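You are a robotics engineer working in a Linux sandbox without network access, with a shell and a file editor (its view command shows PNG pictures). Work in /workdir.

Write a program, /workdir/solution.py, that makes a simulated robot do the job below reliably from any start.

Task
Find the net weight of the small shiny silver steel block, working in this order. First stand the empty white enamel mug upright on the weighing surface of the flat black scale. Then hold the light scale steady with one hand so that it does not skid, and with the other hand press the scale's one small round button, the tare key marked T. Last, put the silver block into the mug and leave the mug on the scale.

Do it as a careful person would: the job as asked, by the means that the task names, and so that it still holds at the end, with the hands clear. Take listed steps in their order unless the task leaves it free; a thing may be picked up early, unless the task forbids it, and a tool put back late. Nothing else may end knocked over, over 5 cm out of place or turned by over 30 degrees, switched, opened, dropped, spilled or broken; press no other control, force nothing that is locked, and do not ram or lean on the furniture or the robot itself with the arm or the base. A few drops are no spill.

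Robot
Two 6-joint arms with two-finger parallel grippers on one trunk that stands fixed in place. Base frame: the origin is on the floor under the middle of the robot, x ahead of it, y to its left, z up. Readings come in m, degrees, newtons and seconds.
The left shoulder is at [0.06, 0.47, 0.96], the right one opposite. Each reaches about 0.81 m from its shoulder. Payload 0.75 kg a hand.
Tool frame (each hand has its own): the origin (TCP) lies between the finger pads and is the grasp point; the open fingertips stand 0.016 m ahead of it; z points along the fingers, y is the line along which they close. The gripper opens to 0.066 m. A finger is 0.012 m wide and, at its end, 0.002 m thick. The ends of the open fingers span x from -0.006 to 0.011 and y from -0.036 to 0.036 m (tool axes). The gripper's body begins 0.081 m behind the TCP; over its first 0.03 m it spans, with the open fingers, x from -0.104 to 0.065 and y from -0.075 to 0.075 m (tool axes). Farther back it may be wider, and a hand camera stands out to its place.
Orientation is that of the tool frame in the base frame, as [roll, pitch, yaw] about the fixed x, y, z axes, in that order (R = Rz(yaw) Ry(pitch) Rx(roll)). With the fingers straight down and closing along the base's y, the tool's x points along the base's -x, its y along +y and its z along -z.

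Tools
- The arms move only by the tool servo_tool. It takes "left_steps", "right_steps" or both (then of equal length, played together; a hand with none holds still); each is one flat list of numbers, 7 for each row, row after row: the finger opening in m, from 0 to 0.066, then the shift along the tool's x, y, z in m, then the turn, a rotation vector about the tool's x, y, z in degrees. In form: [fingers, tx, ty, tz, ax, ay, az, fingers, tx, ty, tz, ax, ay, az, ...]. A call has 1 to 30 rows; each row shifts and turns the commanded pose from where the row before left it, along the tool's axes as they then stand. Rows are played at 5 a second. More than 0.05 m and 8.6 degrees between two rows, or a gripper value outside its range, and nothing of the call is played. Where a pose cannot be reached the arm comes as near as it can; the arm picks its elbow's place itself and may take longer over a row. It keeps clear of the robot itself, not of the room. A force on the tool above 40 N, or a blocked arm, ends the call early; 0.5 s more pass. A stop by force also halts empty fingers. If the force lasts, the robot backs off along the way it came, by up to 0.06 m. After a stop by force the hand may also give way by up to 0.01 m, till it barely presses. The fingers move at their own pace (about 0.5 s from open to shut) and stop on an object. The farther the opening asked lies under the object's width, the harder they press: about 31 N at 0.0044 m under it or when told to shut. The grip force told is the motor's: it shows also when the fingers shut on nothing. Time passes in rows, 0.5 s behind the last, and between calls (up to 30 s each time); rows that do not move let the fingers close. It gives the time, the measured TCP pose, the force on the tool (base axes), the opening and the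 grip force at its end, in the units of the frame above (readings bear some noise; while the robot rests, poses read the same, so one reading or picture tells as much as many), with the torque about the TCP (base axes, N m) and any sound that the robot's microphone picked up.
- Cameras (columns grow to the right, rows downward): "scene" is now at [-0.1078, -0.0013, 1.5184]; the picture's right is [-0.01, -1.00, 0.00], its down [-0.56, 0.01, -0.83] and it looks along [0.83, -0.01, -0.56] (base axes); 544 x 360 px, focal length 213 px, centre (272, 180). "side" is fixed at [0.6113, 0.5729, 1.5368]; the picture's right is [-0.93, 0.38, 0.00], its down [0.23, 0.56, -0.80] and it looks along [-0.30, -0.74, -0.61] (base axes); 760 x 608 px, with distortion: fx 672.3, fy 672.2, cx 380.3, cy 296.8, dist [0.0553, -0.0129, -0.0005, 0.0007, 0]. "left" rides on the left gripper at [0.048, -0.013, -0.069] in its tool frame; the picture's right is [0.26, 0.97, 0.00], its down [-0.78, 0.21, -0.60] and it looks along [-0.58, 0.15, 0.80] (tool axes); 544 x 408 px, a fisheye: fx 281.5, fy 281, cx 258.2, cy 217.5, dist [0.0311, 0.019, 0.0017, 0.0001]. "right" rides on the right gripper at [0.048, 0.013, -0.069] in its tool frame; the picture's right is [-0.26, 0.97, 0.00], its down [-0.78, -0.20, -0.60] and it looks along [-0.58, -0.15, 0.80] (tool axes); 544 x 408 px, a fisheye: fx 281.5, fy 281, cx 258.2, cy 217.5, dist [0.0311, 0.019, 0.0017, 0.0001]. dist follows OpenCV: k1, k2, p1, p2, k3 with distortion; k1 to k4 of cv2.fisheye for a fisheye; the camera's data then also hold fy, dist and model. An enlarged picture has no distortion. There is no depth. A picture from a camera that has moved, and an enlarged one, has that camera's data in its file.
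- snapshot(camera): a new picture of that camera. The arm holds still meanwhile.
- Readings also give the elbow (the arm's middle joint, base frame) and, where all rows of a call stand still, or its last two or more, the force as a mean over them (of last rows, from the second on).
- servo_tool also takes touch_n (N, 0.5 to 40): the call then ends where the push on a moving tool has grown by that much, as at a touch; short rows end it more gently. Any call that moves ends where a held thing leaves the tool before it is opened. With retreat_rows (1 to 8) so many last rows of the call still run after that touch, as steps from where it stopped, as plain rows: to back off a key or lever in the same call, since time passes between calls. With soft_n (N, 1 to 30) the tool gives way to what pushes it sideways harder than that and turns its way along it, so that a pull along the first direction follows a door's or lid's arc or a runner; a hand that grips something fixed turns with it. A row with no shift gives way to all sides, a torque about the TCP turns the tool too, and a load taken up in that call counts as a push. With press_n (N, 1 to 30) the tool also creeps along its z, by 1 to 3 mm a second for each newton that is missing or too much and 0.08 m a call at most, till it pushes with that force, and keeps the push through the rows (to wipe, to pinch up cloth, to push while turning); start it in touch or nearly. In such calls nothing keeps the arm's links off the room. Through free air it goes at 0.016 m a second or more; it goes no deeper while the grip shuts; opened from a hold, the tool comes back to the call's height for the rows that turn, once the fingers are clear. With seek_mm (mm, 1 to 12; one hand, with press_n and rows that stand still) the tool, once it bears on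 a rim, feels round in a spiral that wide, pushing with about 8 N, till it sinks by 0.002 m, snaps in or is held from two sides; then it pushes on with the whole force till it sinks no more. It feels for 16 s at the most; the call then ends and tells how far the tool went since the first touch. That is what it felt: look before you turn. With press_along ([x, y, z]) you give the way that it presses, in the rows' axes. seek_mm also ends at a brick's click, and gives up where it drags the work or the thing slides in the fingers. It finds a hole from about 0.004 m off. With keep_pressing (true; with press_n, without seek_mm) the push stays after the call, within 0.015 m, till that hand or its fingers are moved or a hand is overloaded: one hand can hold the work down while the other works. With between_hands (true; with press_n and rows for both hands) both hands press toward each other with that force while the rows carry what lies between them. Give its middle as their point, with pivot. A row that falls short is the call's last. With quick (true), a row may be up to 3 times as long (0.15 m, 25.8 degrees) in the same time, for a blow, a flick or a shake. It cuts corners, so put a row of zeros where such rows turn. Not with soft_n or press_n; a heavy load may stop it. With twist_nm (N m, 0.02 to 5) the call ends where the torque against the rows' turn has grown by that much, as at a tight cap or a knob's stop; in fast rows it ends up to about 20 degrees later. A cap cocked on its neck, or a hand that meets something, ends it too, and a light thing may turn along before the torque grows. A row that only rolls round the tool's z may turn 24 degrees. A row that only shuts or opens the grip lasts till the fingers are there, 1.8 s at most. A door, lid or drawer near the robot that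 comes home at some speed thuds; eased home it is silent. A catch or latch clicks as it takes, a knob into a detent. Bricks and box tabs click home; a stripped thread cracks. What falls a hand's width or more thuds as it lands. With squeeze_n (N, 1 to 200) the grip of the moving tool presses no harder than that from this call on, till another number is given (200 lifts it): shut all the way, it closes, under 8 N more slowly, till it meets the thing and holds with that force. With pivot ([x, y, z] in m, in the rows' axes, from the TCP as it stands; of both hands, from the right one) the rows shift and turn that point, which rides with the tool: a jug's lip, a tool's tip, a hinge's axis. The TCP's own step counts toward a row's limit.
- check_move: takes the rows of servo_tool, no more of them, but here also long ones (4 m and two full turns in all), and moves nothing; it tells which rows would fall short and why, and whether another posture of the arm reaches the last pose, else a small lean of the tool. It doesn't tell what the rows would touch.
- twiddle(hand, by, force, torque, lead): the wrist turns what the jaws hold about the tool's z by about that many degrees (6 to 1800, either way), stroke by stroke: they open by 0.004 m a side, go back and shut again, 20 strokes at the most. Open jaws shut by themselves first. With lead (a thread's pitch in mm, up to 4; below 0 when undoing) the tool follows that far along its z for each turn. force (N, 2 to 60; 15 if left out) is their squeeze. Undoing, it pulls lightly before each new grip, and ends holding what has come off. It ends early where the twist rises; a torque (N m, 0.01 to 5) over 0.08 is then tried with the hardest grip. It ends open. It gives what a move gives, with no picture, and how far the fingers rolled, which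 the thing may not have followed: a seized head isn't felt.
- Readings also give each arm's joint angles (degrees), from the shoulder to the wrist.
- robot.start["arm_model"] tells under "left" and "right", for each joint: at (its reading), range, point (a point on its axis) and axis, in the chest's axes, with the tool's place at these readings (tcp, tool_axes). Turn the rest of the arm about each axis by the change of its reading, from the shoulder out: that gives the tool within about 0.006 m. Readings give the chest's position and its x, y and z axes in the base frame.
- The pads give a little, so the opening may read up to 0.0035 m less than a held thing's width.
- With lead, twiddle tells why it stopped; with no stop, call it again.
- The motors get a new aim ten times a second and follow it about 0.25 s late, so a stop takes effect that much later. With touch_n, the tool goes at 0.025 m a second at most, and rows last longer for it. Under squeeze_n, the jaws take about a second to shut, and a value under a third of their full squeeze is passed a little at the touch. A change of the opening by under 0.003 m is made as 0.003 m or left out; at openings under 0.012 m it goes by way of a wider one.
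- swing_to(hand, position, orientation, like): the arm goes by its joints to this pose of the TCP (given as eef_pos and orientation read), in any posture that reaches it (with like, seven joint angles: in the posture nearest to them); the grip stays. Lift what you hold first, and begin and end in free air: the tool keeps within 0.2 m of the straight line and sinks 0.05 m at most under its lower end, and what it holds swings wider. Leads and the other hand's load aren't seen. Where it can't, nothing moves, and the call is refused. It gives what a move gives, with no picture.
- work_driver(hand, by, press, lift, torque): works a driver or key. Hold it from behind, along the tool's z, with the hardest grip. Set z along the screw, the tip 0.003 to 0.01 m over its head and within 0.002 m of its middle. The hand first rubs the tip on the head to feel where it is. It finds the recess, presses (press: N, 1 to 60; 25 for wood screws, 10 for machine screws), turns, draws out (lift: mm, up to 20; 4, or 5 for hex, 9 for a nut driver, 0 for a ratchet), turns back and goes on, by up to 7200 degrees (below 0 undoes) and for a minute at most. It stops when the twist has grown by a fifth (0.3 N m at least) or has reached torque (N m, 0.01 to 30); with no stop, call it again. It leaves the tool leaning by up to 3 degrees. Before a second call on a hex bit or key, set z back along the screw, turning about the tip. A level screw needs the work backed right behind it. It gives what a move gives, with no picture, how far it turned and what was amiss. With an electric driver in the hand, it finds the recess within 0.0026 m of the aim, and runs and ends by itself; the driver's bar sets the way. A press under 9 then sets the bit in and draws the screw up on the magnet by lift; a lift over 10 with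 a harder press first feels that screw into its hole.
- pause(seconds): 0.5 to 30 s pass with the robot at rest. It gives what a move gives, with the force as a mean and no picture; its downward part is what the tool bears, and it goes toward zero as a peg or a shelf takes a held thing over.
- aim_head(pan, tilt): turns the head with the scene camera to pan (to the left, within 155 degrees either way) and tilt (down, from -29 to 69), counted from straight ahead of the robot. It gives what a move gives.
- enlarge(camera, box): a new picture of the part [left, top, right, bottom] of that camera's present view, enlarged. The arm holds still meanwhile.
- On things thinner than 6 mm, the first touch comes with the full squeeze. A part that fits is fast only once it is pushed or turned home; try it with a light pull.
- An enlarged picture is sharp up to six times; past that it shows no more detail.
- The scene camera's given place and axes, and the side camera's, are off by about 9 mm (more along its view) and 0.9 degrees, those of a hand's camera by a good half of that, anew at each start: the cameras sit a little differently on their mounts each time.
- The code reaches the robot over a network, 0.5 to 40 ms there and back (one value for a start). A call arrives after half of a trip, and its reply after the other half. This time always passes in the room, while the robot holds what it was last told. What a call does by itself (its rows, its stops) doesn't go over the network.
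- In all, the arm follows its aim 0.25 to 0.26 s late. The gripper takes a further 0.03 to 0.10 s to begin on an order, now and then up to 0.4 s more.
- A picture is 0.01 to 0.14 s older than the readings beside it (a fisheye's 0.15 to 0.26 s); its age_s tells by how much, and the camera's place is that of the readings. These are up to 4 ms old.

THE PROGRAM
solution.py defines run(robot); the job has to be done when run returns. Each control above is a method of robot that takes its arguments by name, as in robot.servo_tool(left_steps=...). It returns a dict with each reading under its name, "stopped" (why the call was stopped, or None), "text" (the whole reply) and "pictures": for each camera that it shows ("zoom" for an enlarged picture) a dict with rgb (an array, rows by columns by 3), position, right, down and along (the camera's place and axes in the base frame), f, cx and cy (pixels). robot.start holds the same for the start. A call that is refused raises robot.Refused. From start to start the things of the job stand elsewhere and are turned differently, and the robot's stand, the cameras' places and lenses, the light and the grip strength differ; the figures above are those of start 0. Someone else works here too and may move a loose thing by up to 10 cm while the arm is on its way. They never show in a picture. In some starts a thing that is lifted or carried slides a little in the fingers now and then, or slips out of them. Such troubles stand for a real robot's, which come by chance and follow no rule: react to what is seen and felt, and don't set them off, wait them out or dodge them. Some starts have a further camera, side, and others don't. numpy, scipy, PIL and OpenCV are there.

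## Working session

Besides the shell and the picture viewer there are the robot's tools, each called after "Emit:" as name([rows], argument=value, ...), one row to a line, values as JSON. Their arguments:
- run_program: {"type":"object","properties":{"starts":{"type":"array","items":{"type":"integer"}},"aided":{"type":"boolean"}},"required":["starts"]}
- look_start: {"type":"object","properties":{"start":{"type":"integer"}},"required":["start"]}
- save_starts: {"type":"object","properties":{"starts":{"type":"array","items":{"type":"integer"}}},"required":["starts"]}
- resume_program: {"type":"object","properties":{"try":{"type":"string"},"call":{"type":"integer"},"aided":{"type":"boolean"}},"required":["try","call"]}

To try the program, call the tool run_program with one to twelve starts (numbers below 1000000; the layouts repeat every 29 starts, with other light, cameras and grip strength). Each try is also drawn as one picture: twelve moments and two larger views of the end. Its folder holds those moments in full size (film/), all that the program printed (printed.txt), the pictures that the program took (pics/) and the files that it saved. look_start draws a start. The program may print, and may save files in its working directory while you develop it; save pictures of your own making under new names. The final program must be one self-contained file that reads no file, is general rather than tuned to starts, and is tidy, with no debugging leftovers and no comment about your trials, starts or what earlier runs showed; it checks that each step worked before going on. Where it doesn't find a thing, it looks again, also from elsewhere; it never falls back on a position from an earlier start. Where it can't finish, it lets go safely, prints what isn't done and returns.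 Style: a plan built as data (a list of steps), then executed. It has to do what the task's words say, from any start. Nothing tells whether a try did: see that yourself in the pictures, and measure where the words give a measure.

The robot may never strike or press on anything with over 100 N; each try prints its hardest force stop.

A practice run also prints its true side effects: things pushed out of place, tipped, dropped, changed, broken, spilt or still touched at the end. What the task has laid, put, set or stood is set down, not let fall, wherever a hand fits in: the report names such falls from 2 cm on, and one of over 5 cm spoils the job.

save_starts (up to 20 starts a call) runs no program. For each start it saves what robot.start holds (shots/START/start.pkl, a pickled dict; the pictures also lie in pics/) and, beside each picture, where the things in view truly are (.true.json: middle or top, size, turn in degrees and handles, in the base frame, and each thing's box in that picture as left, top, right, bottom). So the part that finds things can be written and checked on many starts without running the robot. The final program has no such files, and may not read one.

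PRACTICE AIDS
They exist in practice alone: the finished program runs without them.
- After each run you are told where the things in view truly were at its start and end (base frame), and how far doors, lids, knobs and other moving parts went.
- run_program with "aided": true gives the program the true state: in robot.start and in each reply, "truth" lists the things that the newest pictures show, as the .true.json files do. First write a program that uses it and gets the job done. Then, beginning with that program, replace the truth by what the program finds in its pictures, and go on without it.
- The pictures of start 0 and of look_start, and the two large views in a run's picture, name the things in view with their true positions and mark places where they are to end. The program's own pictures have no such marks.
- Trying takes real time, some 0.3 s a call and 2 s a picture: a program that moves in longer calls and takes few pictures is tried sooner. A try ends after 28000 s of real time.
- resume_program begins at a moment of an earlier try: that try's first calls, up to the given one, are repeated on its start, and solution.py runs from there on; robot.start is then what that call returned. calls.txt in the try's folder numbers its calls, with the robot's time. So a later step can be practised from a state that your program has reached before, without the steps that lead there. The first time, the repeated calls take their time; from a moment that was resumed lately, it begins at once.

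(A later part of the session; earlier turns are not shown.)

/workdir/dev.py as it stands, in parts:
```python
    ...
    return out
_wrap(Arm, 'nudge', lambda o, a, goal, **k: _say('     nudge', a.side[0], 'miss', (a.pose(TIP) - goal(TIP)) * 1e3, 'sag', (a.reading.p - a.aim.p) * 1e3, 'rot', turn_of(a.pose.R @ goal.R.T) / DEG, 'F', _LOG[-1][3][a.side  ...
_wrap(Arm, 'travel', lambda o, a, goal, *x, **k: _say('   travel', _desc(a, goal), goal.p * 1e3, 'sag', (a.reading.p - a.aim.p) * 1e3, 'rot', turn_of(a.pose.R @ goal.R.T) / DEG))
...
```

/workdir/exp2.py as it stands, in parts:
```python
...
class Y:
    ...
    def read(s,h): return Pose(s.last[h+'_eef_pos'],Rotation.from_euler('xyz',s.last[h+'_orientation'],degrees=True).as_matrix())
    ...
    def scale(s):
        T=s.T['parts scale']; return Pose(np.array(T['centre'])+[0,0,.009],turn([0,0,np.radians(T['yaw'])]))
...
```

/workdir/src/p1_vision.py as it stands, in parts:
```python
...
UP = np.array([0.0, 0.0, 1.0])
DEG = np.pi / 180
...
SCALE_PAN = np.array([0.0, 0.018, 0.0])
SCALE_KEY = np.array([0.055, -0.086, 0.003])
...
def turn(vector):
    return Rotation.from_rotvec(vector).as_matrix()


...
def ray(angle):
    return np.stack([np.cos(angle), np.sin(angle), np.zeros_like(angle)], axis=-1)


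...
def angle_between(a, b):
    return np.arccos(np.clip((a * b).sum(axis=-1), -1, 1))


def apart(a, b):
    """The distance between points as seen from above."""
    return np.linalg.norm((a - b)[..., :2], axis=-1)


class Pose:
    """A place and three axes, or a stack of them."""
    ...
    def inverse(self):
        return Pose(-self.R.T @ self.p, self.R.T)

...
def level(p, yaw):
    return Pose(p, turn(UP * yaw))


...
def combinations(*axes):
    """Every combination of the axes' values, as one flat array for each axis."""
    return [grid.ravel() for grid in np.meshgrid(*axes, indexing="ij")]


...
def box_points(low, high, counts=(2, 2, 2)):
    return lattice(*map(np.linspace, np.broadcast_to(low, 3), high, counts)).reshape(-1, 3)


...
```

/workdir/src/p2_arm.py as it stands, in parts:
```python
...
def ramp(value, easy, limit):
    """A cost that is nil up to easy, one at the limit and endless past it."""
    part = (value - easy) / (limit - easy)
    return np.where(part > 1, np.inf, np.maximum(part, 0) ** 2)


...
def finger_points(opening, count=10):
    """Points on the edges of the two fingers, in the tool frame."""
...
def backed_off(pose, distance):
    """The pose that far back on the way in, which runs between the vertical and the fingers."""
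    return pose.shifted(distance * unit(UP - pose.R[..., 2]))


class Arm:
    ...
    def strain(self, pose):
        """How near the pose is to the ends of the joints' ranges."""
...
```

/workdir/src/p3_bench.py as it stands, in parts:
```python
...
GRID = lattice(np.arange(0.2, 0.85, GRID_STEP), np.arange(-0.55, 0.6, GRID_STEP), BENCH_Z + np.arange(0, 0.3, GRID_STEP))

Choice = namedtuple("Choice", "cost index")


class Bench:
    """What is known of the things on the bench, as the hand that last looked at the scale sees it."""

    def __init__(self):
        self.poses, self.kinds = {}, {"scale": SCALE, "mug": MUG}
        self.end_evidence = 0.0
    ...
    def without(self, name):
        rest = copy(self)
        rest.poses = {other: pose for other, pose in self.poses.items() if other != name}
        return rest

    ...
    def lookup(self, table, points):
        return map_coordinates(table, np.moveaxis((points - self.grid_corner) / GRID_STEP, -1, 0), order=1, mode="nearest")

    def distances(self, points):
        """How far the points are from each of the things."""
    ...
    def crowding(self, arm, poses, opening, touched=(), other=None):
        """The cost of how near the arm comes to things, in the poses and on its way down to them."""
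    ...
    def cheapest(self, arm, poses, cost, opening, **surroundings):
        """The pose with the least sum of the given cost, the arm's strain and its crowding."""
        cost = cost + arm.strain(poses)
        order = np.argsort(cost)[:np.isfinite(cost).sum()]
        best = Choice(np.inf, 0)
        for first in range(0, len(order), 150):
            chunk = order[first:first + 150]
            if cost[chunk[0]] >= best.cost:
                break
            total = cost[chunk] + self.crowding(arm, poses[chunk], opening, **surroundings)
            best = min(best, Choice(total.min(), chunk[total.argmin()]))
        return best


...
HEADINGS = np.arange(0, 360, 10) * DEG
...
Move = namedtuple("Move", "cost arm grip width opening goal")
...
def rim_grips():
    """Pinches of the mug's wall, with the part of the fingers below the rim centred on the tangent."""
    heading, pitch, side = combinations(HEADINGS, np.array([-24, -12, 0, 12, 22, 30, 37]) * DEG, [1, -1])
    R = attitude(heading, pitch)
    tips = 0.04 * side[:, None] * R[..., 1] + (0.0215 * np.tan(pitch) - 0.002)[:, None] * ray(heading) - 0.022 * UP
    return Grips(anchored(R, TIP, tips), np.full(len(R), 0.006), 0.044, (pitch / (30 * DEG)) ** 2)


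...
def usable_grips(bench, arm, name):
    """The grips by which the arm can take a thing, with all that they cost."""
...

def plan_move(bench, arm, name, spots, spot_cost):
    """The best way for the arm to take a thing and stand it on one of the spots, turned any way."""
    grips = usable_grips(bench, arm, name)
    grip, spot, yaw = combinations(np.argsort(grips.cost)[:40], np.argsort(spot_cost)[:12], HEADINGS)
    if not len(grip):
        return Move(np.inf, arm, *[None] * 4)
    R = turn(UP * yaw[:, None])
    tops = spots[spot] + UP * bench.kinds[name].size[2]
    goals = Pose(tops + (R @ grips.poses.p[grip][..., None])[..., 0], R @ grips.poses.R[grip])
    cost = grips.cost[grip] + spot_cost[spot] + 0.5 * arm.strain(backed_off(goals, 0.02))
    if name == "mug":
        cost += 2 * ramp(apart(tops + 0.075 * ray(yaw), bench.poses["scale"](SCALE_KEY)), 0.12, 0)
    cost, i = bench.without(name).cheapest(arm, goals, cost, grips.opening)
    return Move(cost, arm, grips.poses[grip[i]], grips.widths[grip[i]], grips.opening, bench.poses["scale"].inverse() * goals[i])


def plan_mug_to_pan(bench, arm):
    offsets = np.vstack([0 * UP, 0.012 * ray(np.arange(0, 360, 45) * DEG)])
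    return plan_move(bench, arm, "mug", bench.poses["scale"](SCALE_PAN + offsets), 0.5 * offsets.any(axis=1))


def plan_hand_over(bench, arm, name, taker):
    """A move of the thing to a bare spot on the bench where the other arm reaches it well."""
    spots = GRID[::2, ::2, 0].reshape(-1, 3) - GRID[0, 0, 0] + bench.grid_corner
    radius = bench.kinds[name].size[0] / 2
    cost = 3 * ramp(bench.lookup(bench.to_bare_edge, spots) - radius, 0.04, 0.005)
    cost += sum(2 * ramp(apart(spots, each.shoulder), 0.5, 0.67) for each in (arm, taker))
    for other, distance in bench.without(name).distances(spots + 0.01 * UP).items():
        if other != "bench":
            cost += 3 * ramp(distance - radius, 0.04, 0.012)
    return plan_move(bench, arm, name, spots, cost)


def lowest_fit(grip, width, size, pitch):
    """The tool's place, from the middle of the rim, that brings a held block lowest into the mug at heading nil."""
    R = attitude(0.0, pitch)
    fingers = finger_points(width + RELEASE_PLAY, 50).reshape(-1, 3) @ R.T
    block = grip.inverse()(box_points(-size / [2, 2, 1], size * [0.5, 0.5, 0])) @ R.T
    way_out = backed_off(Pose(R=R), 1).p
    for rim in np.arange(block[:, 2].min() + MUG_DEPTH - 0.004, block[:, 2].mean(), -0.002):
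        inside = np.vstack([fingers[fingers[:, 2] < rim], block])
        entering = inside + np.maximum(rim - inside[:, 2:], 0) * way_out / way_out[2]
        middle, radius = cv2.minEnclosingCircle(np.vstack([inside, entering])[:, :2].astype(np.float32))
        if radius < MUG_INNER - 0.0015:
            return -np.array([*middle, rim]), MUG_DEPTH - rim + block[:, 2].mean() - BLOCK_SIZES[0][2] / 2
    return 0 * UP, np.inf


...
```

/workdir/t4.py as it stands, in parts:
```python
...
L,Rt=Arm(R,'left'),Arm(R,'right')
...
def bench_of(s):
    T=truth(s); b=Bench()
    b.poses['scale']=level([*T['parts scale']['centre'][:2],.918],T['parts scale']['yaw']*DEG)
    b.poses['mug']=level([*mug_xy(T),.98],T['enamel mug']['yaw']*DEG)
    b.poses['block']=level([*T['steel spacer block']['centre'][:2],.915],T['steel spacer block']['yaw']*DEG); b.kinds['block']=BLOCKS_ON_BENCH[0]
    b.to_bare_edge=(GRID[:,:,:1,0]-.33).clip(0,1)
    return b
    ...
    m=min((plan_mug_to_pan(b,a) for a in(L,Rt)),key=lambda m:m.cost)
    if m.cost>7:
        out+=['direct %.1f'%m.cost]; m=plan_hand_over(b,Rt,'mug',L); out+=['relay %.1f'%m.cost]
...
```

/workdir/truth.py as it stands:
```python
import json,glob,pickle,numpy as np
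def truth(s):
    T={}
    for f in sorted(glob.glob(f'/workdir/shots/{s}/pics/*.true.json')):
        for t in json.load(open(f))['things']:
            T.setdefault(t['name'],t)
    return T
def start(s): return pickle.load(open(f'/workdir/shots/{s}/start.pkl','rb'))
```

```bash
cd /workdir && python3 - <<'E'
import re
p='src/p3_bench.py'; s=open(p).read()
old=s[s.index('def plan_move(bench'):s.index('def lowest_fit(')]
new='''def plan_move(bench, arm, name, spots, spot_cost):
    """The best way for the arm to take a thing and stand it on one of the spots, turned any way."""
    grips = usable_grips(bench, arm, name)
    grip, spot, yaw = combinations(least(grips.cost, 40), least(spot_cost, 30), HEADINGS)
    if not len(grip):
        return Move(np.inf, arm, *[None] * 4)
    R = turn(UP * yaw[:, None])
    tops = spots[spot] + UP * bench.kinds[name].size[2]
    goals = Pose(tops + (R @ grips.poses.p[grip][..., None])[..., 0], R @ grips.poses.R[grip])
    cost, rest = grips.cost[grip] + spot_cost[spot] + 0.5 * arm.strain(backed_off(goals, 0.02)), bench.without(name)
    if name == "mug":
        handles = tops + 0.075 * ray(yaw) - 0.05 * UP
        cost += 2 * ramp(apart(handles, bench.poses["scale"](SCALE_KEY)), 0.12, 0)
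        cost += 3 * ramp(np.minimum(rest.lookup(rest.to_clutter, handles), 0.03), 0.03, -0.001)
    cost, i = rest.cheapest(arm, goals, cost, grips.opening)
    return Move(cost, arm, grips.poses[grip[i]], grips.widths[grip[i]], grips.opening, bench.poses["scale"].inverse() * goals[i])


def plan_mug_to_pan(bench, arm):
    radius, angle = combinations([0, 0.01, 0.018], np.arange(0, 360, 45) * DEG)
    offsets = np.unique(radius[:, None] * ray(angle), axis=0)
    return plan_move(bench, arm, "mug", bench.poses["scale"](SCALE_PAN + offsets), 1.5 * ramp(apart(offsets, 0), 0, 0.019))


def plan_hand_over(bench, arm, name, taker):
    """A move of the thing to a free spot where the other arm reaches it well; the mug may wait on the scale."""
    spots = GRID[::2, ::2, 0].reshape(-1, 3) - GRID[0, 0, 0] + bench.grid_corner
    radius = bench.kinds[name].size[0] / 2
    cost = 3 * ramp(bench.lookup(bench.to_bare_edge, spots) - radius, 0.04, 0.0)
    for other, distance in bench.without(name).distances(spots + 0.01 * UP).items():
        if other != "bench":
            cost += 3 * ramp(distance - radius, 0.04, 0.012)
    if name == "mug":
        local = box_points([-0.036, -0.055, 0], [0.036, 0.061, 0], (5, 7, 1))
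        spots = np.vstack([spots, bench.poses["scale"](local)])
        cost = np.append(cost, 1 + ramp(apart(local, SCALE_KEY) - radius, 0.05, 0.025))
    cost += sum(3 * ramp(apart(spots, each.shoulder), 0.5, 0.7) for each in (arm, taker))
    return plan_move(bench, arm, name, spots, cost)


'''
s=s.replace(old,new)
s=s.replace('''        order = np.argsort(cost)[:np.isfinite(cost).sum()]
''','''        order = least(cost, len(cost))
''')
s=s.replace('''Choice = namedtuple("Choice", "cost index")

''','''Choice = namedtuple("Choice", "cost index")


def least(costs, count):
    """The indices of the least finite costs, that many at most."""
    return np.argsort(costs)[:min(count, np.isfinite(costs).sum())]

''')
open(p,'w').write(s)
E
sed -i 's/if m.cost>7:/if m.cost>4:/' t4.py; time python3 t4.py
```

```text
0 direct inf relay 1.9 mug 1.7 l[t37 r-23 s0.546] tare 2.6 l[t9 r28 s0.454] r[t41 r21 s0.545] block 4.2 l[t24 r-118 s0.490] l[t31 r5 s0.534] fall 43 6.5s
1 mug 1.0 l[t30 r36 s0.534] tare 2.8 l[t9 r55 s0.475] r[t52 r-16 s0.566] block 2.4 l[t39 r64 s0.388] l[t24 r0 s0.518] fall 37 4.5s
2 mug 2.6 l[t37 r-20 s0.571] tare 2.2 l[t10 r-1 s0.504] r[t43 r68 s0.568] block 5.1 l[t39 r-109 s0.466] l[t40 r0 s0.539] fall 45 6.6s
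3 direct 4.3 relay 2.1 mug 2.2 l[t37 r-24 s0.562] tare 0.7 r[t30 r-54 s0.546] l[t9 r94 s0.542] block 3.5 l[t39 r78 s0.541] l[t31 r-4 s0.538] fall 41 5.9s
4 mug 3.2 l[t37 r-18 s0.581] tare 0.4 r[t29 r4 s0.521] l[t9 r-82 s0.432] block 5.1 l[t40 r75 s0.373] l[t23 r-1 s0.522] fall 45 2.9s
5 mug 0.2 l[t12 r51 s0.530] tare inf block 1.9 l[t40 r28 s0.451] l[t16 r2 s0.517] fall 35 4.5s
6 mug 0.8 l[t21 r-31 s0.547] tare 7.6 r[t53 r26 s0.571] l[t14 r-48 s0.592] block 1.9 l[t39 r45 s0.363] l[t15 r-4 s0.521] fall 35 3.4s
7 direct inf relay 1.9 mug 2.0 l[t37 r31 s0.557] tare 1.4 r[t47 r62 s0.546] l[t14 r101 s0.539] block 1.9 l[t37 r-13 s0.429] l[t8 r-40 s0.495] fall 34 5.2s
8 direct inf relay 1.8 mug 1.7 l[t36 r-23 s0.546] tare 0.9 r[t29 r-29 s0.550] l[t19 r-54 s0.529] block 3.1 l[t24 r33 s0.529] l[t23 r1 s0.533] fall 40 4.9s
9 direct inf relay 1.8 mug 1.7 l[t37 r32 s0.524] tare 2.8 r[t40 r-8 s0.545] l[t43 r-67 s0.566] block 6.0 l[t24 r-20 s0.547] l[t32 r6 s0.574] fall 43 4.8s
10 mug 0.9 l[t21 r-31 s0.552] tare 17.4 r[t58 r34 s0.598] l[t43 r36 s0.347] block 2.2 l[t39 r43 s0.549] l[t16 r-4 s0.511] fall 35 5.2s
11 direct inf relay 1.8 mug 2.1 l[t37 r-2 s0.553] tare 2.5 l[t9 r36 s0.483] r[t35 r35 s0.536] block 5.2 l[t39 r101 s0.413] l[t31 r0 s0.561] fall 41 7.1s
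12 mug 2.5 l[t37 r-30 s0.569] tare 1.5 r[t29 r14 s0.526] l[t35 r87 s0.536] block 3.2 l[t39 r61 s0.470] l[t24 r0 s0.554] fall 37 3.5s
13 direct inf relay 1.9 mug 2.0 l[t36 r-20 s0.557] tare 0.2 r[t9 r23 s0.541] l[t9 r-21 s0.526] block 4.1 l[t50 r-99 s0.591] l[t7 r0 s0.502] fall 33 5.3s
14 direct inf relay 1.8 mug 1.7 l[t37 r-23 s0.546] tare 2.0 r[t29 r7 s0.537] l[t35 r84 s0.563] block 4.4 l[t24 r46 s0.543] l[t31 r1 s0.553] fall 43 4.9s
15 direct inf relay 2.1 mug 1.3 l[t29 r27 s0.551] tare 2.1 l[t9 r87 s0.546] r[t43 r-64 s0.563] block 4.8 l[t24 r-11 s0.547] l[t15 r0 s0.544] fall 39 2.3s
16 mug 3.9 l[t37 r22 s0.589] tare 0.7 r[t40 r-35 s0.529] l[t0 r-14 s0.541] block 4.8 l[t39 r80 s0.464] l[t40 r-13 s0.547] fall 45 5.0sTraceback (most recent call last):
  File "/workdir/t4.py", line 25, in <module>
    out+=['mug %.1f'%m.cost,desc(m.arm,b.poses['mug']*m.grip)]
                                       ~~~~~~~~~~~~~~^~~~~~~
  File "<string>", line 78, in __mul__
AttributeError: 'NoneType' object has no attribute 'p'

real	1m23.611s
user	1m23.418s
sys	0m0.340s
```

```bash
cd /workdir && python3 - <<'E'
from t4 import *
b=bench_of(17)
print(truth(17)['enamel mug'])
for a in (L,Rt):
    g=usable_grips(b,a,'mug'); print(a.side,len(g.cost),np.sort(g.cost)[:10])
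g=rim_grips(); P=b.poses['mug']*g.poses
print(np.isfinite(Rt.strain(P)).sum())
c=b.crowding(Rt,P,g.opening,touched=['mug']); print(np.isfinite(c).sum())
m=plan_hand_over(b,Rt,'mug',L); print(m.cost)
for n,d in b.distances(P[100](finger_points(.044).reshape(-1,3))).items(): print(n,d.min())
E
```

```text
{'name': 'enamel mug', 'centre': [0.411, -0.183, 0.94], 'size': [0.118, 0.086, 0.08], 'yaw': -75.0, 'tilt': 0, 'foot_top_z': [0.9, 0.98], 'handles': [[0.425, -0.238, 0.951]], 'box': [-13, 92, 79, 146]}
left 0 []
right 404 [0. 0. 0. 0. 0. 0. 0. 0. 0. 0.]
448
456
4.343437397830095
bench 0.056981232714993
scale 0.096550506548393
mug 0.017661121444659367
handle 0.04108574846442124
block 0.046255836657353624
```

```bash
cd /workdir && python3 - <<'E'
from t4 import *
b=bench_of(17)
m=plan_hand_over(b,Rt,'mug',L); P=b.poses['scale']*m.goal*m.grip.inverse(); print(P.p*1e3,P.yaw/DEG,apart(P.p,L.shoulder),apart(P.p,Rt.shoulder))
g=rim_grips()
for z in (.98,.998):
  for r in np.arange(.56,.72,.01):
    Q=level(L.shoulder*[1,1,0]+r*ray(-.8)+UP*z,0)*g.poses
    c=g.cost+L.strain(Q)+.5*L.strain(backed_off(Q,.02)); print('%.2f:%.1f'%(r,c.min()),end=' ')
  print()
E
```

```text
[480. -90. 980.] -30.00000000000003 0.6999999999999998 0.5663920903402523
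0.56:0.4 0.57:0.5 0.58:0.6 0.59:0.7 0.60:1.0 0.61:1.1 0.62:1.3 0.63:1.6 0.64:1.7 0.65:2.0 0.66:2.4 0.67:2.9 0.68:3.6 0.69:4.3 0.70:inf 0.71:inf 
0.56:0.5 0.57:0.6 0.58:0.7 0.59:0.9 0.60:1.1 0.61:1.2 0.62:1.5 0.63:1.7 0.64:1.9 0.65:2.3 0.66:2.7 0.67:3.3 0.68:4.0 0.69:inf 0.70:inf 0.71:inf 
```

```bash
cd /workdir && sed -i 's/apart(spots, each.shoulder), 0.5, 0.7)/apart(spots, each.shoulder), 0.5, 0.675)/' src/p3_bench.py && time python3 t4.py 17 18 19 20 21 22 23 24 25 26 27 28; ./mk dev
```

```text
17 direct inf relay inf mug 1.3 l[t29 r-44 s0.543] tare 1.4 r[t29 r-6 s0.521] l[t30 r-59 s0.558] block 4.5 l[t39 r115 s0.529] l[t31 r0 s0.548] fall 41 5.1s
18 direct inf relay 3.1 mug 3.1 l[t37 r-24 s0.562] tare 0.7 r[t30 r46 s0.525] l[t20 r-88 s0.527] block 8.4 l[t37 r-38 s0.388] l[t32 r-3 s0.588] fall 48 4.4s
19 mug 0.9 l[t22 r-31 s0.552] tare 1.0 r[t48 r37 s0.545] l[t0 r19 s0.495] block 2.4 l[t39 r66 s0.457] l[t23 r-3 s0.528] fall 37 2.7s
20 mug 0.5 l[t21 r-31 s0.531] tare 6.2 r[t47 r-3 s0.538] l[t27 r10 s0.579] block 2.3 l[t37 r60 s0.366] l[t7 r0 s0.535] fall 34 5.9s
21 mug 3.7 l[t37 r-21 s0.588] tare 2.4 r[t40 r46 s0.549] l[t35 r110 s0.558] block 3.4 l[t24 r15 s0.364] l[t16 r3 s0.549] fall 39 3.7s
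22 direct inf relay 2.5 mug 2.0 l[t37 r-20 s0.557] tare 0.8 l[t9 r101 s0.551] r[t19 r91 s0.547] block 4.8 l[t0 r66 s0.580] l[t15 r-3 s0.511] fall 41 6.0s
23 direct inf relay 2.7 mug 2.2 l[t36 r-24 s0.562] tare 2.5 l[t9 r11 s0.479] r[t35 r4 s0.532] block 5.7 l[t39 r111 s0.565] l[t40 r16 s0.542] fall 45 4.9s
24 direct inf relay 2.1 mug 4.1 l[t30 r-16 s0.521] tare 3.2 l[t9 r44 s0.546] r[t50 r40 s0.564] block 7.1 l[t39 r91 s0.424] l[t40 r-6 s0.579] fall 45 5.1s
25 mug 3.2 l[t36 r20 s0.571] tare 1.3 r[t48 r6 s0.556] l[t9 r94 s0.538] block 6.7 l[t39 r115 s0.411] l[t40 r-3 s0.565] fall 45 3.8s
26 mug 1.6 l[t37 r16 s0.542] tare 1.5 r[t30 r22 s0.536] l[t35 r94 s0.537] block 2.7 l[t39 r-53 s0.443] l[t24 r0 s0.543] fall 37 3.6s
27 direct inf relay 2.3 mug 1.7 l[t37 r-23 s0.546] tare 2.3 r[t29 r47 s0.542] l[t35 r109 s0.569] block 5.3 l[t39 r87 s0.453] l[t23 r-3 s0.536] fall 45 5.3s
28 mug 0.3 l[t12 r-55 s0.538] tare 9.1 r[t53 r0 s0.597] l[t27 r24 s0.586] block 2.2 l[t24 r-33 s0.403] l[t15 r-12 s0.515] fall 37 4.8s
1203 lib.py
real	0m56.191s
user	0m56.131s
sys	0m0.256s
```

Emit:
run_program(starts=[0,4], aided=true)

```text
start 0: the program crashed; ended at 11 s after 7 calls; force stops 0; side effects: none; picture: runs/013_start0/film.png
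truly, at the start (base frame, m): enamel mug middle [0.449, -0.153, 0.94], turned -136.0 degrees; parts scale pan top [0.532, 0.12, 0.918], turned -103.0 degrees; parts scale middle [0.515, 0.124, 0.909], turned -103.0 degrees; parts scale tare button middle [0.419, 0.09, 0.919], slid to -0.0 (shut 0.0, open 0.002); steel spacer block middle [0.351, 0.02, 0.907], turned -100.0 degrees; finishing rag middle [0.583, 0.314, 0.902], its own corners [[0.663, 0.279, 0.901], [0.659, 0.279, 0.903], [0.51, 0.281, 0.901], [0.507, 0.284, 0.901]], 55% lying open; powder coated bracket middle [0.39, 0.5, 0.917], turned 100.0 degrees; dial gauge plunger middle [0.6, -0.34, 1.054], slid to -0.0 (shut 0.0, open 0.03)
truly, at the end (base frame, m): enamel mug middle [0.449, -0.153, 0.94], turned -136.0 degrees; parts scale pan top [0.532, 0.12, 0.918], turned -103.0 degrees; parts scale middle [0.515, 0.124, 0.909], turned -103.0 degrees; parts scale tare button middle [0.419, 0.09, 0.919], slid to -0.0 (shut 0.0, open 0.002); steel spacer block middle [0.351, 0.02, 0.907], turned -100.0 degrees; powder coated bracket middle [0.39, 0.5, 0.917], turned 100.0 degrees; paint shaker switch middle [0.704, 0.06, 0.929], turned to -0.0 degrees (shut 0.0, open 50.0); gummed carburetor middle [0.47, 0.6, 0.926], turned 105.0 degrees; finishing rag middle [0.583, 0.314, 0.902], its own corners [[0.663, 0.279, 0.901], [0.659, 0.279, 0.903], [0.51, 0.281, 0.901], [0.507, 0.284, 0.901]], 55% lying open; tape drawer middle [0.526, 0.253, 0.765], slid to 0.0 (shut 0.0, open 0.328); soldering iron lead middle [0.674, -0.194, 0.906]; dial gauge plunger middle [0.6, -0.34, 1.054], slid to -0.0 (shut 0.0, open 0.03); screwdriver drawer middle [0.526, -0.252, 0.765], slid to -0.0 (shut 0.0, open 0.328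); paint shaker cradle middle [0.83, 0.12, 1.001], turned to -40.0 degrees (shut -40.0, open 40.0); paint shaker middle [0.822, 0.12, 0.935], turned -90.0 degrees; dial gauge stand middle [0.613, -0.34, 0.995], turned -90.0 degrees
truly, parts that move: parts scale tare button slides from 0 (shut) to 2 (open) mm: -0 at the start, -0 to -0 on the way, -0 at the end; dial gauge plunger slides from 0 (shut) to 30 (open) mm: -0 at the start, -0 to -0 on the way, -0 at the end; paint shaker switch turns from 0 (shut) to 50 (open) degrees: -0 at the start, -0 to -0 on the way, -0 at the end; tape drawer slides from 0 (shut) to 328 (open) mm: 0 at the start, 0 to 0 on the way, 0 at the end; screwdriver drawer slides from 0 (shut) to 328 (open) mm: -0 at the start, -0 to -0 on the way, -0 at the end; paint shaker cradle turns from -40 (shut) to 40 (open) degrees: -40 at the start, -40 to -40 on the way, -40 at the end
Traceback (most recent call last):
  File "solution.py", line 1270, in run
    try: _run(_Proxy(robot))
         ~~~~^^^^^^^^^^^^^^^
  File "solution.py", line 1196, in run
    left[0].do(job)
    ~~~~~~~~~~^^^^^
  File "solution.py", line 1101, in stand_mug
    self.hand_over("mug", arm)
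    ~~~~~~~~~~~~~~^^^^^^^^^^^^
  File "solution.py", line 1067, in hand_over
    self.inspect(arm, "scale")
    ~~~~~~~~~~~~^^^^^^^^^^^^^^
  File "solution.py", line 1016, in inspect
    self.look_from_above(arm, pose.p, {"scale": 0.22, "mug": 0.17, "block": 0.17}[name])
    ~~~~~~~~~~~~~~~~~~~~^^^^^^^^^^^^^^^^^^^^^^^^^^^^^^^^^^^^^^^^^^^^^^^^^^^^^^^^^^^^^^^^
  File "solution.py", line 966, in look_from_above
    arm.travel(pose, WIDE)
    ~~~~~~~~~~^^^^^^^^^^^^
  File "solution.py", line 1237, in g
    out = f(*a, **k); after(out, *a, **k); return out
  File "solution.py", line 557, in travel
    self.nudge(goal, pace)
    ~~~~~~~~~~^^^^^^^^^^^^
  File "solution.py", line 1237, in g
    out = f(*a, **k); after(out, *a, **k); return out
                      ~~~~~^^^^^^^^^^^^^^
TypeError: <lambda>() takes 3 positional arguments but 4 were given

start 4: the program crashed; ended at 10 s after 7 calls; force stops 0; side effects: none; picture: runs/013_start4/film.png
truly, at the start (base frame, m): enamel mug middle [0.407, -0.09, 0.94], turned 138.0 degrees; parts scale pan top [0.472, 0.112, 0.918], turned -173.0 degrees; parts scale middle [0.47, 0.13, 0.909], turned -173.0 degrees; hydraulic shop press middle [-2.18, -0.52, 0.765], turned 90.0 degrees; parts scale tare button middle [0.405, 0.209, 0.919], slid to -0.0 (shut 0.0, open 0.002); steel spacer block middle [0.339, 0.158, 0.907], turned 97.0 degrees; tinned lug on a board middle [0.4, -0.42, 0.911], turned -90.0 degrees; wire splice with sleeve middle [0.4, -0.6, 0.907], turned 100.0 degrees; dial gauge plunger middle [0.55, -0.34, 1.054], slid to -0.0 (shut 0.0, open 0.03); solder spool middle [0.5, -0.453, 0.914], turned -90.0 degrees; dial gauge stand middle [0.563, -0.34, 0.995], turned -90.0 degrees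; finishing rag middle [0.533, 0.314, 0.902], its own corners [[0.613, 0.278, 0.901], [0.609, 0.278, 0.903], [0.46, 0.281, 0.901], [0.457, 0.284, 0.901]], 55% lying open; powder coated bracket middle [0.34, 0.5, 0.917], turned 100.0 degrees; tapper spindle middle [0.46, -0.86, 1.06], slid to 0.0 (shut 0.0, open 0.012)
truly, at the end (base frame, m): enamel mug middle [0.407, -0.09, 0.94], turned 138.0 degrees; parts scale pan top [0.472, 0.112, 0.918], turned -173.0 degrees; parts scale middle [0.47, 0.13, 0.909], turned -173.0 degrees; hydraulic shop press middle [-2.18, -0.52, 0.765], turned 90.0 degrees; parts scale tare button middle [0.405, 0.209, 0.919], slid to -0.0 (shut 0.0, open 0.002); steel spacer block middle [0.339, 0.158, 0.907], turned 97.0 degrees; finishing rag middle [0.533, 0.314, 0.902], its own corners [[0.613, 0.278, 0.901], [0.609, 0.278, 0.903], [0.46, 0.281, 0.901], [0.457, 0.284, 0.901]], 55% lying open; paint shaker switch middle [0.654, 0.06, 0.929], turned to -0.0 degrees (shut 0.0, open 50.0); tinned lug on a board middle [0.4, -0.42, 0.911], turned -90.0 degrees; tape drawer middle [0.476, 0.252, 0.765], slid to 0.0 (shut 0.0, open 0.328); wire splice with sleeve middle [0.4, -0.6, 0.907], turned 100.0 degrees; ultrasonic cleaner switch middle [0.679, 0.4, 0.954], turned to -0.0 degrees (shut 0.0, open 50.0); paint shaker cradle middle [0.78, 0.12, 1.001], turned to -40.0 degrees (shut -40.0, open 40.0); paint shaker middle [0.773, 0.12, 0.935], turned -90.0 degrees; dial gauge plunger middle [0.55, -0.34, 1.054], slid to -0.0 (shut 0.0, open 0.03); solder spool middle [0.5, -0.453, 0.914], turned -90.0 degrees
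truly, parts that move: parts scale tare button slides from 0 (shut) to 2 (open) mm: -0 at the start, -0 to -0 on the way, -0 at the end; dial gauge plunger slides from 0 (shut) to 30 (open) mm: -0 at the start, -0 to -0 on the way, -0 at the end; tapper spindle slides from 0 (shut) to 12 (open) mm: 0 at the start, 0 to 0 on the way, 0 at the end; paint shaker switch turns from 0 (shut) to 50 (open) degrees: -0 at the start, -0 to -0 on the way, -0 at the end; tape drawer slides from 0 (shut) to 328 (open) mm: 0 at the start, 0 to 0 on the way, 0 at the end; ultrasonic cleaner switch turns from 0 (shut) to 50 (open) degrees: -0 at the start, -0 to -0 on the way, -0 at the end; paint shaker cradle turns from -40 (shut) to 40 (open) degrees: -40 at the start, -40 to -40 on the way, -40 at the end
Traceback (most recent call last):
  File "solution.py", line 1270, in run
    try: _run(_Proxy(robot))
         ~~~~^^^^^^^^^^^^^^^
  File "solution.py", line 1196, in run
    left[0].do(job)
    ~~~~~~~~~~^^^^^
  File "solution.py", line 1102, in stand_mug
    self.inspect(arm, "scale")
    ~~~~~~~~~~~~^^^^^^^^^^^^^^
  File "solution.py", line 1016, in inspect
    self.look_from_above(arm, pose.p, {"scale": 0.22, "mug": 0.17, "block": 0.17}[name])
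    ~~~~~~~~~~~~~~~~~~~~^^^^^^^^^^^^^^^^^^^^^^^^^^^^^^^^^^^^^^^^^^^^^^^^^^^^^^^^^^^^^^^^
  File "solution.py", line 966, in look_from_above
    arm.travel(pose, WIDE)
    ~~~~~~~~~~^^^^^^^^^^^^
  File "solution.py", line 1237, in g
    out = f(*a, **k); after(out, *a, **k); return out
  File "solution.py", line 557, in travel
    self.nudge(goal, pace)
    ~~~~~~~~~~^^^^^^^^^^^^
  File "solution.py", line 1237, in g
    out = f(*a, **k); after(out, *a, **k); return out
                      ~~~~~^^^^^^^^^^^^^^
TypeError: <lambda>() takes 3 positional arguments but 4 were given
```

```bash
cd /workdir && sed -i "s/_wrap(Arm, 'nudge', lambda o, a, goal, \*\*k/_wrap(Arm, 'nudge', lambda o, a, goal, *x, **k/" dev.py && python3 - <<'E'
from t4 import *
b=bench_of(17); S=b.poses['scale']
local = box_points([-0.036, -0.055, 0], [0.036, 0.061, 0], (5, 7, 1))
sp=S(local); print(np.sort(apart(sp,Rt.shoulder))[:5]*1e3, ramp(apart(local, SCALE_KEY) - .043, 0.05, 0.025))
g=usable_grips(b,Rt,'mug'); i=least(g.cost,40); print(angle_between(g.poses.R[i][:,:,2],-UP)/DEG)
E
```

```text
[657.3 669.3 671.9 681.6 683.7] [0.  0.  0.  0.  0.  0.  0.  0.3 0.  0.  0.  0.  0.  0.  inf 0.5 0.  0.  0.  0.  0.  inf inf 0.3 0.  0.  0.  0.  inf inf 0.7 0.  0.  0.  0. ]
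[ 0.  0.  0.  0.  0.  0.  0.  0.  0.  0.  0.  0.  0.  0.  0.  0.  0.  0.  0.  0.  0.  0.  0.  0.  0.  0.  0.  0.  0.  0.  0. 12. 12. 12. 12. 12. 12. 12. 12. 12.]
```

```bash
cd /workdir && python3 - <<'E'
p='src/p3_bench.py'; s=open(p).read()
s=s.replace('''    grip, spot, yaw = combinations(least(grips.cost, 40), least(spot_cost, 30), HEADINGS)
''','''    slants = grips.poses.R[:, 2, 0].round(2)
    shortlist = [i for slant in np.unique(slants) for i in least(np.where(slants == slant, grips.cost, np.inf), 6)]
    grip, spot, yaw = combinations(shortlist, least(spot_cost, 30), HEADINGS)
''')
open(p,'w').write(s)
E
time python3 t4.py 0 3 17 18 23 24; ./mk dev
```

```text
0 direct inf relay 2.4 mug 1.7 l[t37 r-23 s0.546] tare 2.6 l[t9 r28 s0.454] r[t41 r21 s0.545] block 4.3 l[t24 r-118 s0.490] l[t32 r-9 s0.535] fall 43 6.6s
3 direct 4.3 relay 2.7 mug 2.2 l[t37 r-24 s0.562] tare 0.7 r[t30 r-54 s0.546] l[t9 r94 s0.542] block 3.5 l[t39 r78 s0.541] l[t31 r-4 s0.538] fall 41 5.9s
17 direct inf relay 7.0 mug 1.1 l[t29 r28 s0.540] tare 1.4 r[t29 r-6 s0.521] l[t30 r-59 s0.558] block 4.5 l[t39 r115 s0.529] l[t31 r0 s0.548] fall 41 5.4s
18 direct 4.5 relay 3.1 mug 3.1 l[t37 r27 s0.562] tare 0.7 r[t30 r46 s0.525] l[t20 r-88 s0.527] block 8.3 l[t37 r-38 s0.388] l[t32 r-3 s0.588] fall 48 4.8s
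23 direct inf relay 2.7 mug 2.2 l[t36 r-24 s0.562] tare 2.5 l[t9 r11 s0.479] r[t35 r4 s0.532] block 5.7 l[t39 r111 s0.565] l[t40 r16 s0.542] fall 45 5.3s
24 direct inf relay 2.1 mug 3.1 l[t37 r39 s0.500] tare 3.2 l[t9 r44 s0.546] r[t50 r40 s0.564] block 7.1 l[t39 r91 s0.424] l[t40 r-6 s0.579] fall 45 5.6s
1205 lib.py
real	0m34.143s
user	0m34.068s
sys	0m0.160s
```

Emit:
run_program(starts=[0,4], aided=true)

```text
start 0: the program ran to its end; ended at 238 s after 163 calls; force stops 0; side effects: none; picture: runs/014_start0/film.png
truly, at the start (base frame, m): enamel mug middle [0.449, -0.153, 0.94], turned -136.0 degrees; parts scale pan top [0.532, 0.12, 0.918], turned -103.0 degrees; parts scale middle [0.515, 0.124, 0.909], turned -103.0 degrees; parts scale tare button middle [0.419, 0.09, 0.919], slid to -0.0 (shut 0.0, open 0.002); steel spacer block middle [0.351, 0.02, 0.907], turned -100.0 degrees; finishing rag middle [0.583, 0.314, 0.902], its own corners [[0.663, 0.279, 0.901], [0.659, 0.279, 0.903], [0.51, 0.281, 0.901], [0.507, 0.284, 0.901]], 55% lying open; powder coated bracket middle [0.39, 0.5, 0.917], turned 100.0 degrees; dial gauge plunger middle [0.6, -0.34, 1.054], slid to -0.0 (shut 0.0, open 0.03)
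truly, at the end (base frame, m): enamel mug middle [0.545, 0.11, 0.958], turned -53.0 degrees; parts scale pan top [0.534, 0.119, 0.918], turned -103.0 degrees; parts scale middle [0.517, 0.123, 0.909], turned -103.0 degrees; parts scale tare button middle [0.42, 0.089, 0.919], slid to -0.0 (shut 0.0, open 0.002); steel spacer block middle [0.532, 0.124, 0.929], turned -37.0 degrees; powder coated bracket middle [0.39, 0.5, 0.917], turned 100.0 degrees; tinned lug on a board middle [0.45, -0.42, 0.911], turned -90.0 degrees; gummed carburetor middle [0.47, 0.6, 0.926], turned 105.0 degrees; wire splice with sleeve middle [0.45, -0.6, 0.907], turned 100.0 degrees; dial gauge plunger middle [0.6, -0.34, 1.054], slid to -0.0 (shut 0.0, open 0.03); solder spool middle [0.55, -0.452, 0.914], turned -90.0 degrees; dial gauge stand middle [0.613, -0.34, 0.995], turned -90.0 degrees; finishing rag middle [0.583, 0.314, 0.902], its own corners [[0.663, 0.279, 0.901], [0.659, 0.279, 0.903], [0.51, 0.281, 0.901], [0.507, 0.284, 0.901]], 55% lying open
truly, parts that move: parts scale tare button slides from 0 (shut) to 2 (open) mm: -0 at the start, -0 to 1.5 on the way, -0 at the end; dial gauge plunger slides from 0 (shut) to 30 (open) mm: -0 at the start, -0 to -0 on the way, -0 at the end; paint shaker switch turns from 0 (shut) to 50 (open) degrees: -0 at the start, -0 to -0 on the way, -0 at the end; tape drawer slides from 0 (shut) to 328 (open) mm: 0 at the start, 0 to 0 on the way, 0 at the end; screwdriver drawer slides from 0 (shut) to 328 (open) mm: -0 at the start, -0 to -0 on the way, -0 at the end; paint shaker cradle turns from -40 (shut) to 40 (open) degrees: -40 at the start, -40 to -40 on the way, -40 at the end; soldering station dial turns from 0 (shut) to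 200 (open) degrees: 0 at the start, 0 to 0 on the way, 0 at the end; ultrasonic cleaner switch turns from 0 (shut) to 50 (open) degrees: -0 at the start, -0 to -0 on the way, -0 at the end
Done.

start 4: the program ran to its end; ended at 263 s after 170 calls; force stops 0; side effects: none; picture: runs/014_start4/film.png
truly, at the start (base frame, m): enamel mug middle [0.407, -0.09, 0.94], turned 138.0 degrees; parts scale pan top [0.472, 0.112, 0.918], turned -173.0 degrees; parts scale middle [0.47, 0.13, 0.909], turned -173.0 degrees; hydraulic shop press middle [-2.18, -0.52, 0.765], turned 90.0 degrees; parts scale tare button middle [0.405, 0.209, 0.919], slid to -0.0 (shut 0.0, open 0.002); steel spacer block middle [0.339, 0.158, 0.907], turned 97.0 degrees; tinned lug on a board middle [0.4, -0.42, 0.911], turned -90.0 degrees; wire splice with sleeve middle [0.4, -0.6, 0.907], turned 100.0 degrees; dial gauge plunger middle [0.55, -0.34, 1.054], slid to -0.0 (shut 0.0, open 0.03); solder spool middle [0.5, -0.453, 0.914], turned -90.0 degrees; dial gauge stand middle [0.563, -0.34, 0.995], turned -90.0 degrees; finishing rag middle [0.533, 0.314, 0.902], its own corners [[0.613, 0.278, 0.901], [0.609, 0.278, 0.903], [0.46, 0.281, 0.901], [0.457, 0.284, 0.901]], 55% lying open; powder coated bracket middle [0.34, 0.5, 0.917], turned 100.0 degrees; tapper spindle middle [0.46, -0.86, 1.06], slid to 0.0 (shut 0.0, open 0.012)
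truly, at the end (base frame, m): enamel mug middle [0.485, 0.104, 0.958], turned -154.0 degrees; parts scale pan top [0.483, 0.127, 0.918], turned -172.0 degrees; parts scale middle [0.48, 0.145, 0.909], turned -172.0 degrees; hydraulic shop press middle [-2.18, -0.52, 0.765], turned 90.0 degrees; parts scale tare button middle [0.414, 0.222, 0.919], slid to -0.0 (shut 0.0, open 0.002); steel spacer block middle [0.499, 0.112, 0.929], turned -23.0 degrees; powder coated bracket middle [0.34, 0.5, 0.917], turned 100.0 degrees; tinned lug on a board middle [0.4, -0.42, 0.911], turned -90.0 degrees; gummed carburetor middle [0.42, 0.6, 0.926], turned 105.0 degrees; wire splice with sleeve middle [0.4, -0.6, 0.907], turned 100.0 degrees; dial gauge plunger middle [0.55, -0.34, 1.054], slid to -0.0 (shut 0.0, open 0.03); solder spool middle [0.5, -0.453, 0.914], turned -90.0 degrees; dial gauge stand middle [0.563, -0.34, 0.995], turned -90.0 degrees; finishing rag middle [0.533, 0.314, 0.902], its own corners [[0.613, 0.278, 0.901], [0.609, 0.278, 0.903], [0.46, 0.281, 0.901], [0.457, 0.284, 0.901]], 55% lying open
truly, parts that move: parts scale tare button slides from 0 (shut) to 2 (open) mm: -0 at the start, -0 to 1 on the way, -0 at the end; dial gauge plunger slides from 0 (shut) to 30 (open) mm: -0 at the start, -0 to -0 on the way, -0 at the end; tapper spindle slides from 0 (shut) to 12 (open) mm: 0 at the start, 0 to 0 on the way, 0 at the end; paint shaker switch turns from 0 (shut) to 50 (open) degrees: -0 at the start, -0 to -0 on the way, -0 at the end; tape drawer slides from 0 (shut) to 328 (open) mm: 0 at the start, 0 to 0 on the way, 0 at the end; ultrasonic cleaner switch turns from 0 (shut) to 50 (open) degrees: -0 at the start, -0 to -0 on the way,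 -0 at the end; paint shaker cradle turns from -40 (shut) to 40 (open) degrees: -40 at the start, -40 to -40 on the way, -40 at the end; screwdriver drawer slides from 0 (shut) to 328 (open) mm: -0 at the start, -0 to -0 on the way, -0 at the end
Trying to hold the scale and press its tare key: the mug has been moved
Trying to hold the scale and press its tare key: the left arm was stopped: stopped in row 3 (right hand): the held thing left the tool; the commanded pose is now the measured one
Trying to put the block into the mug: the left arm was stopped: stopped in row 5 (left hand): the held thing left the tool; the commanded pose is now the measured one
Done.
```

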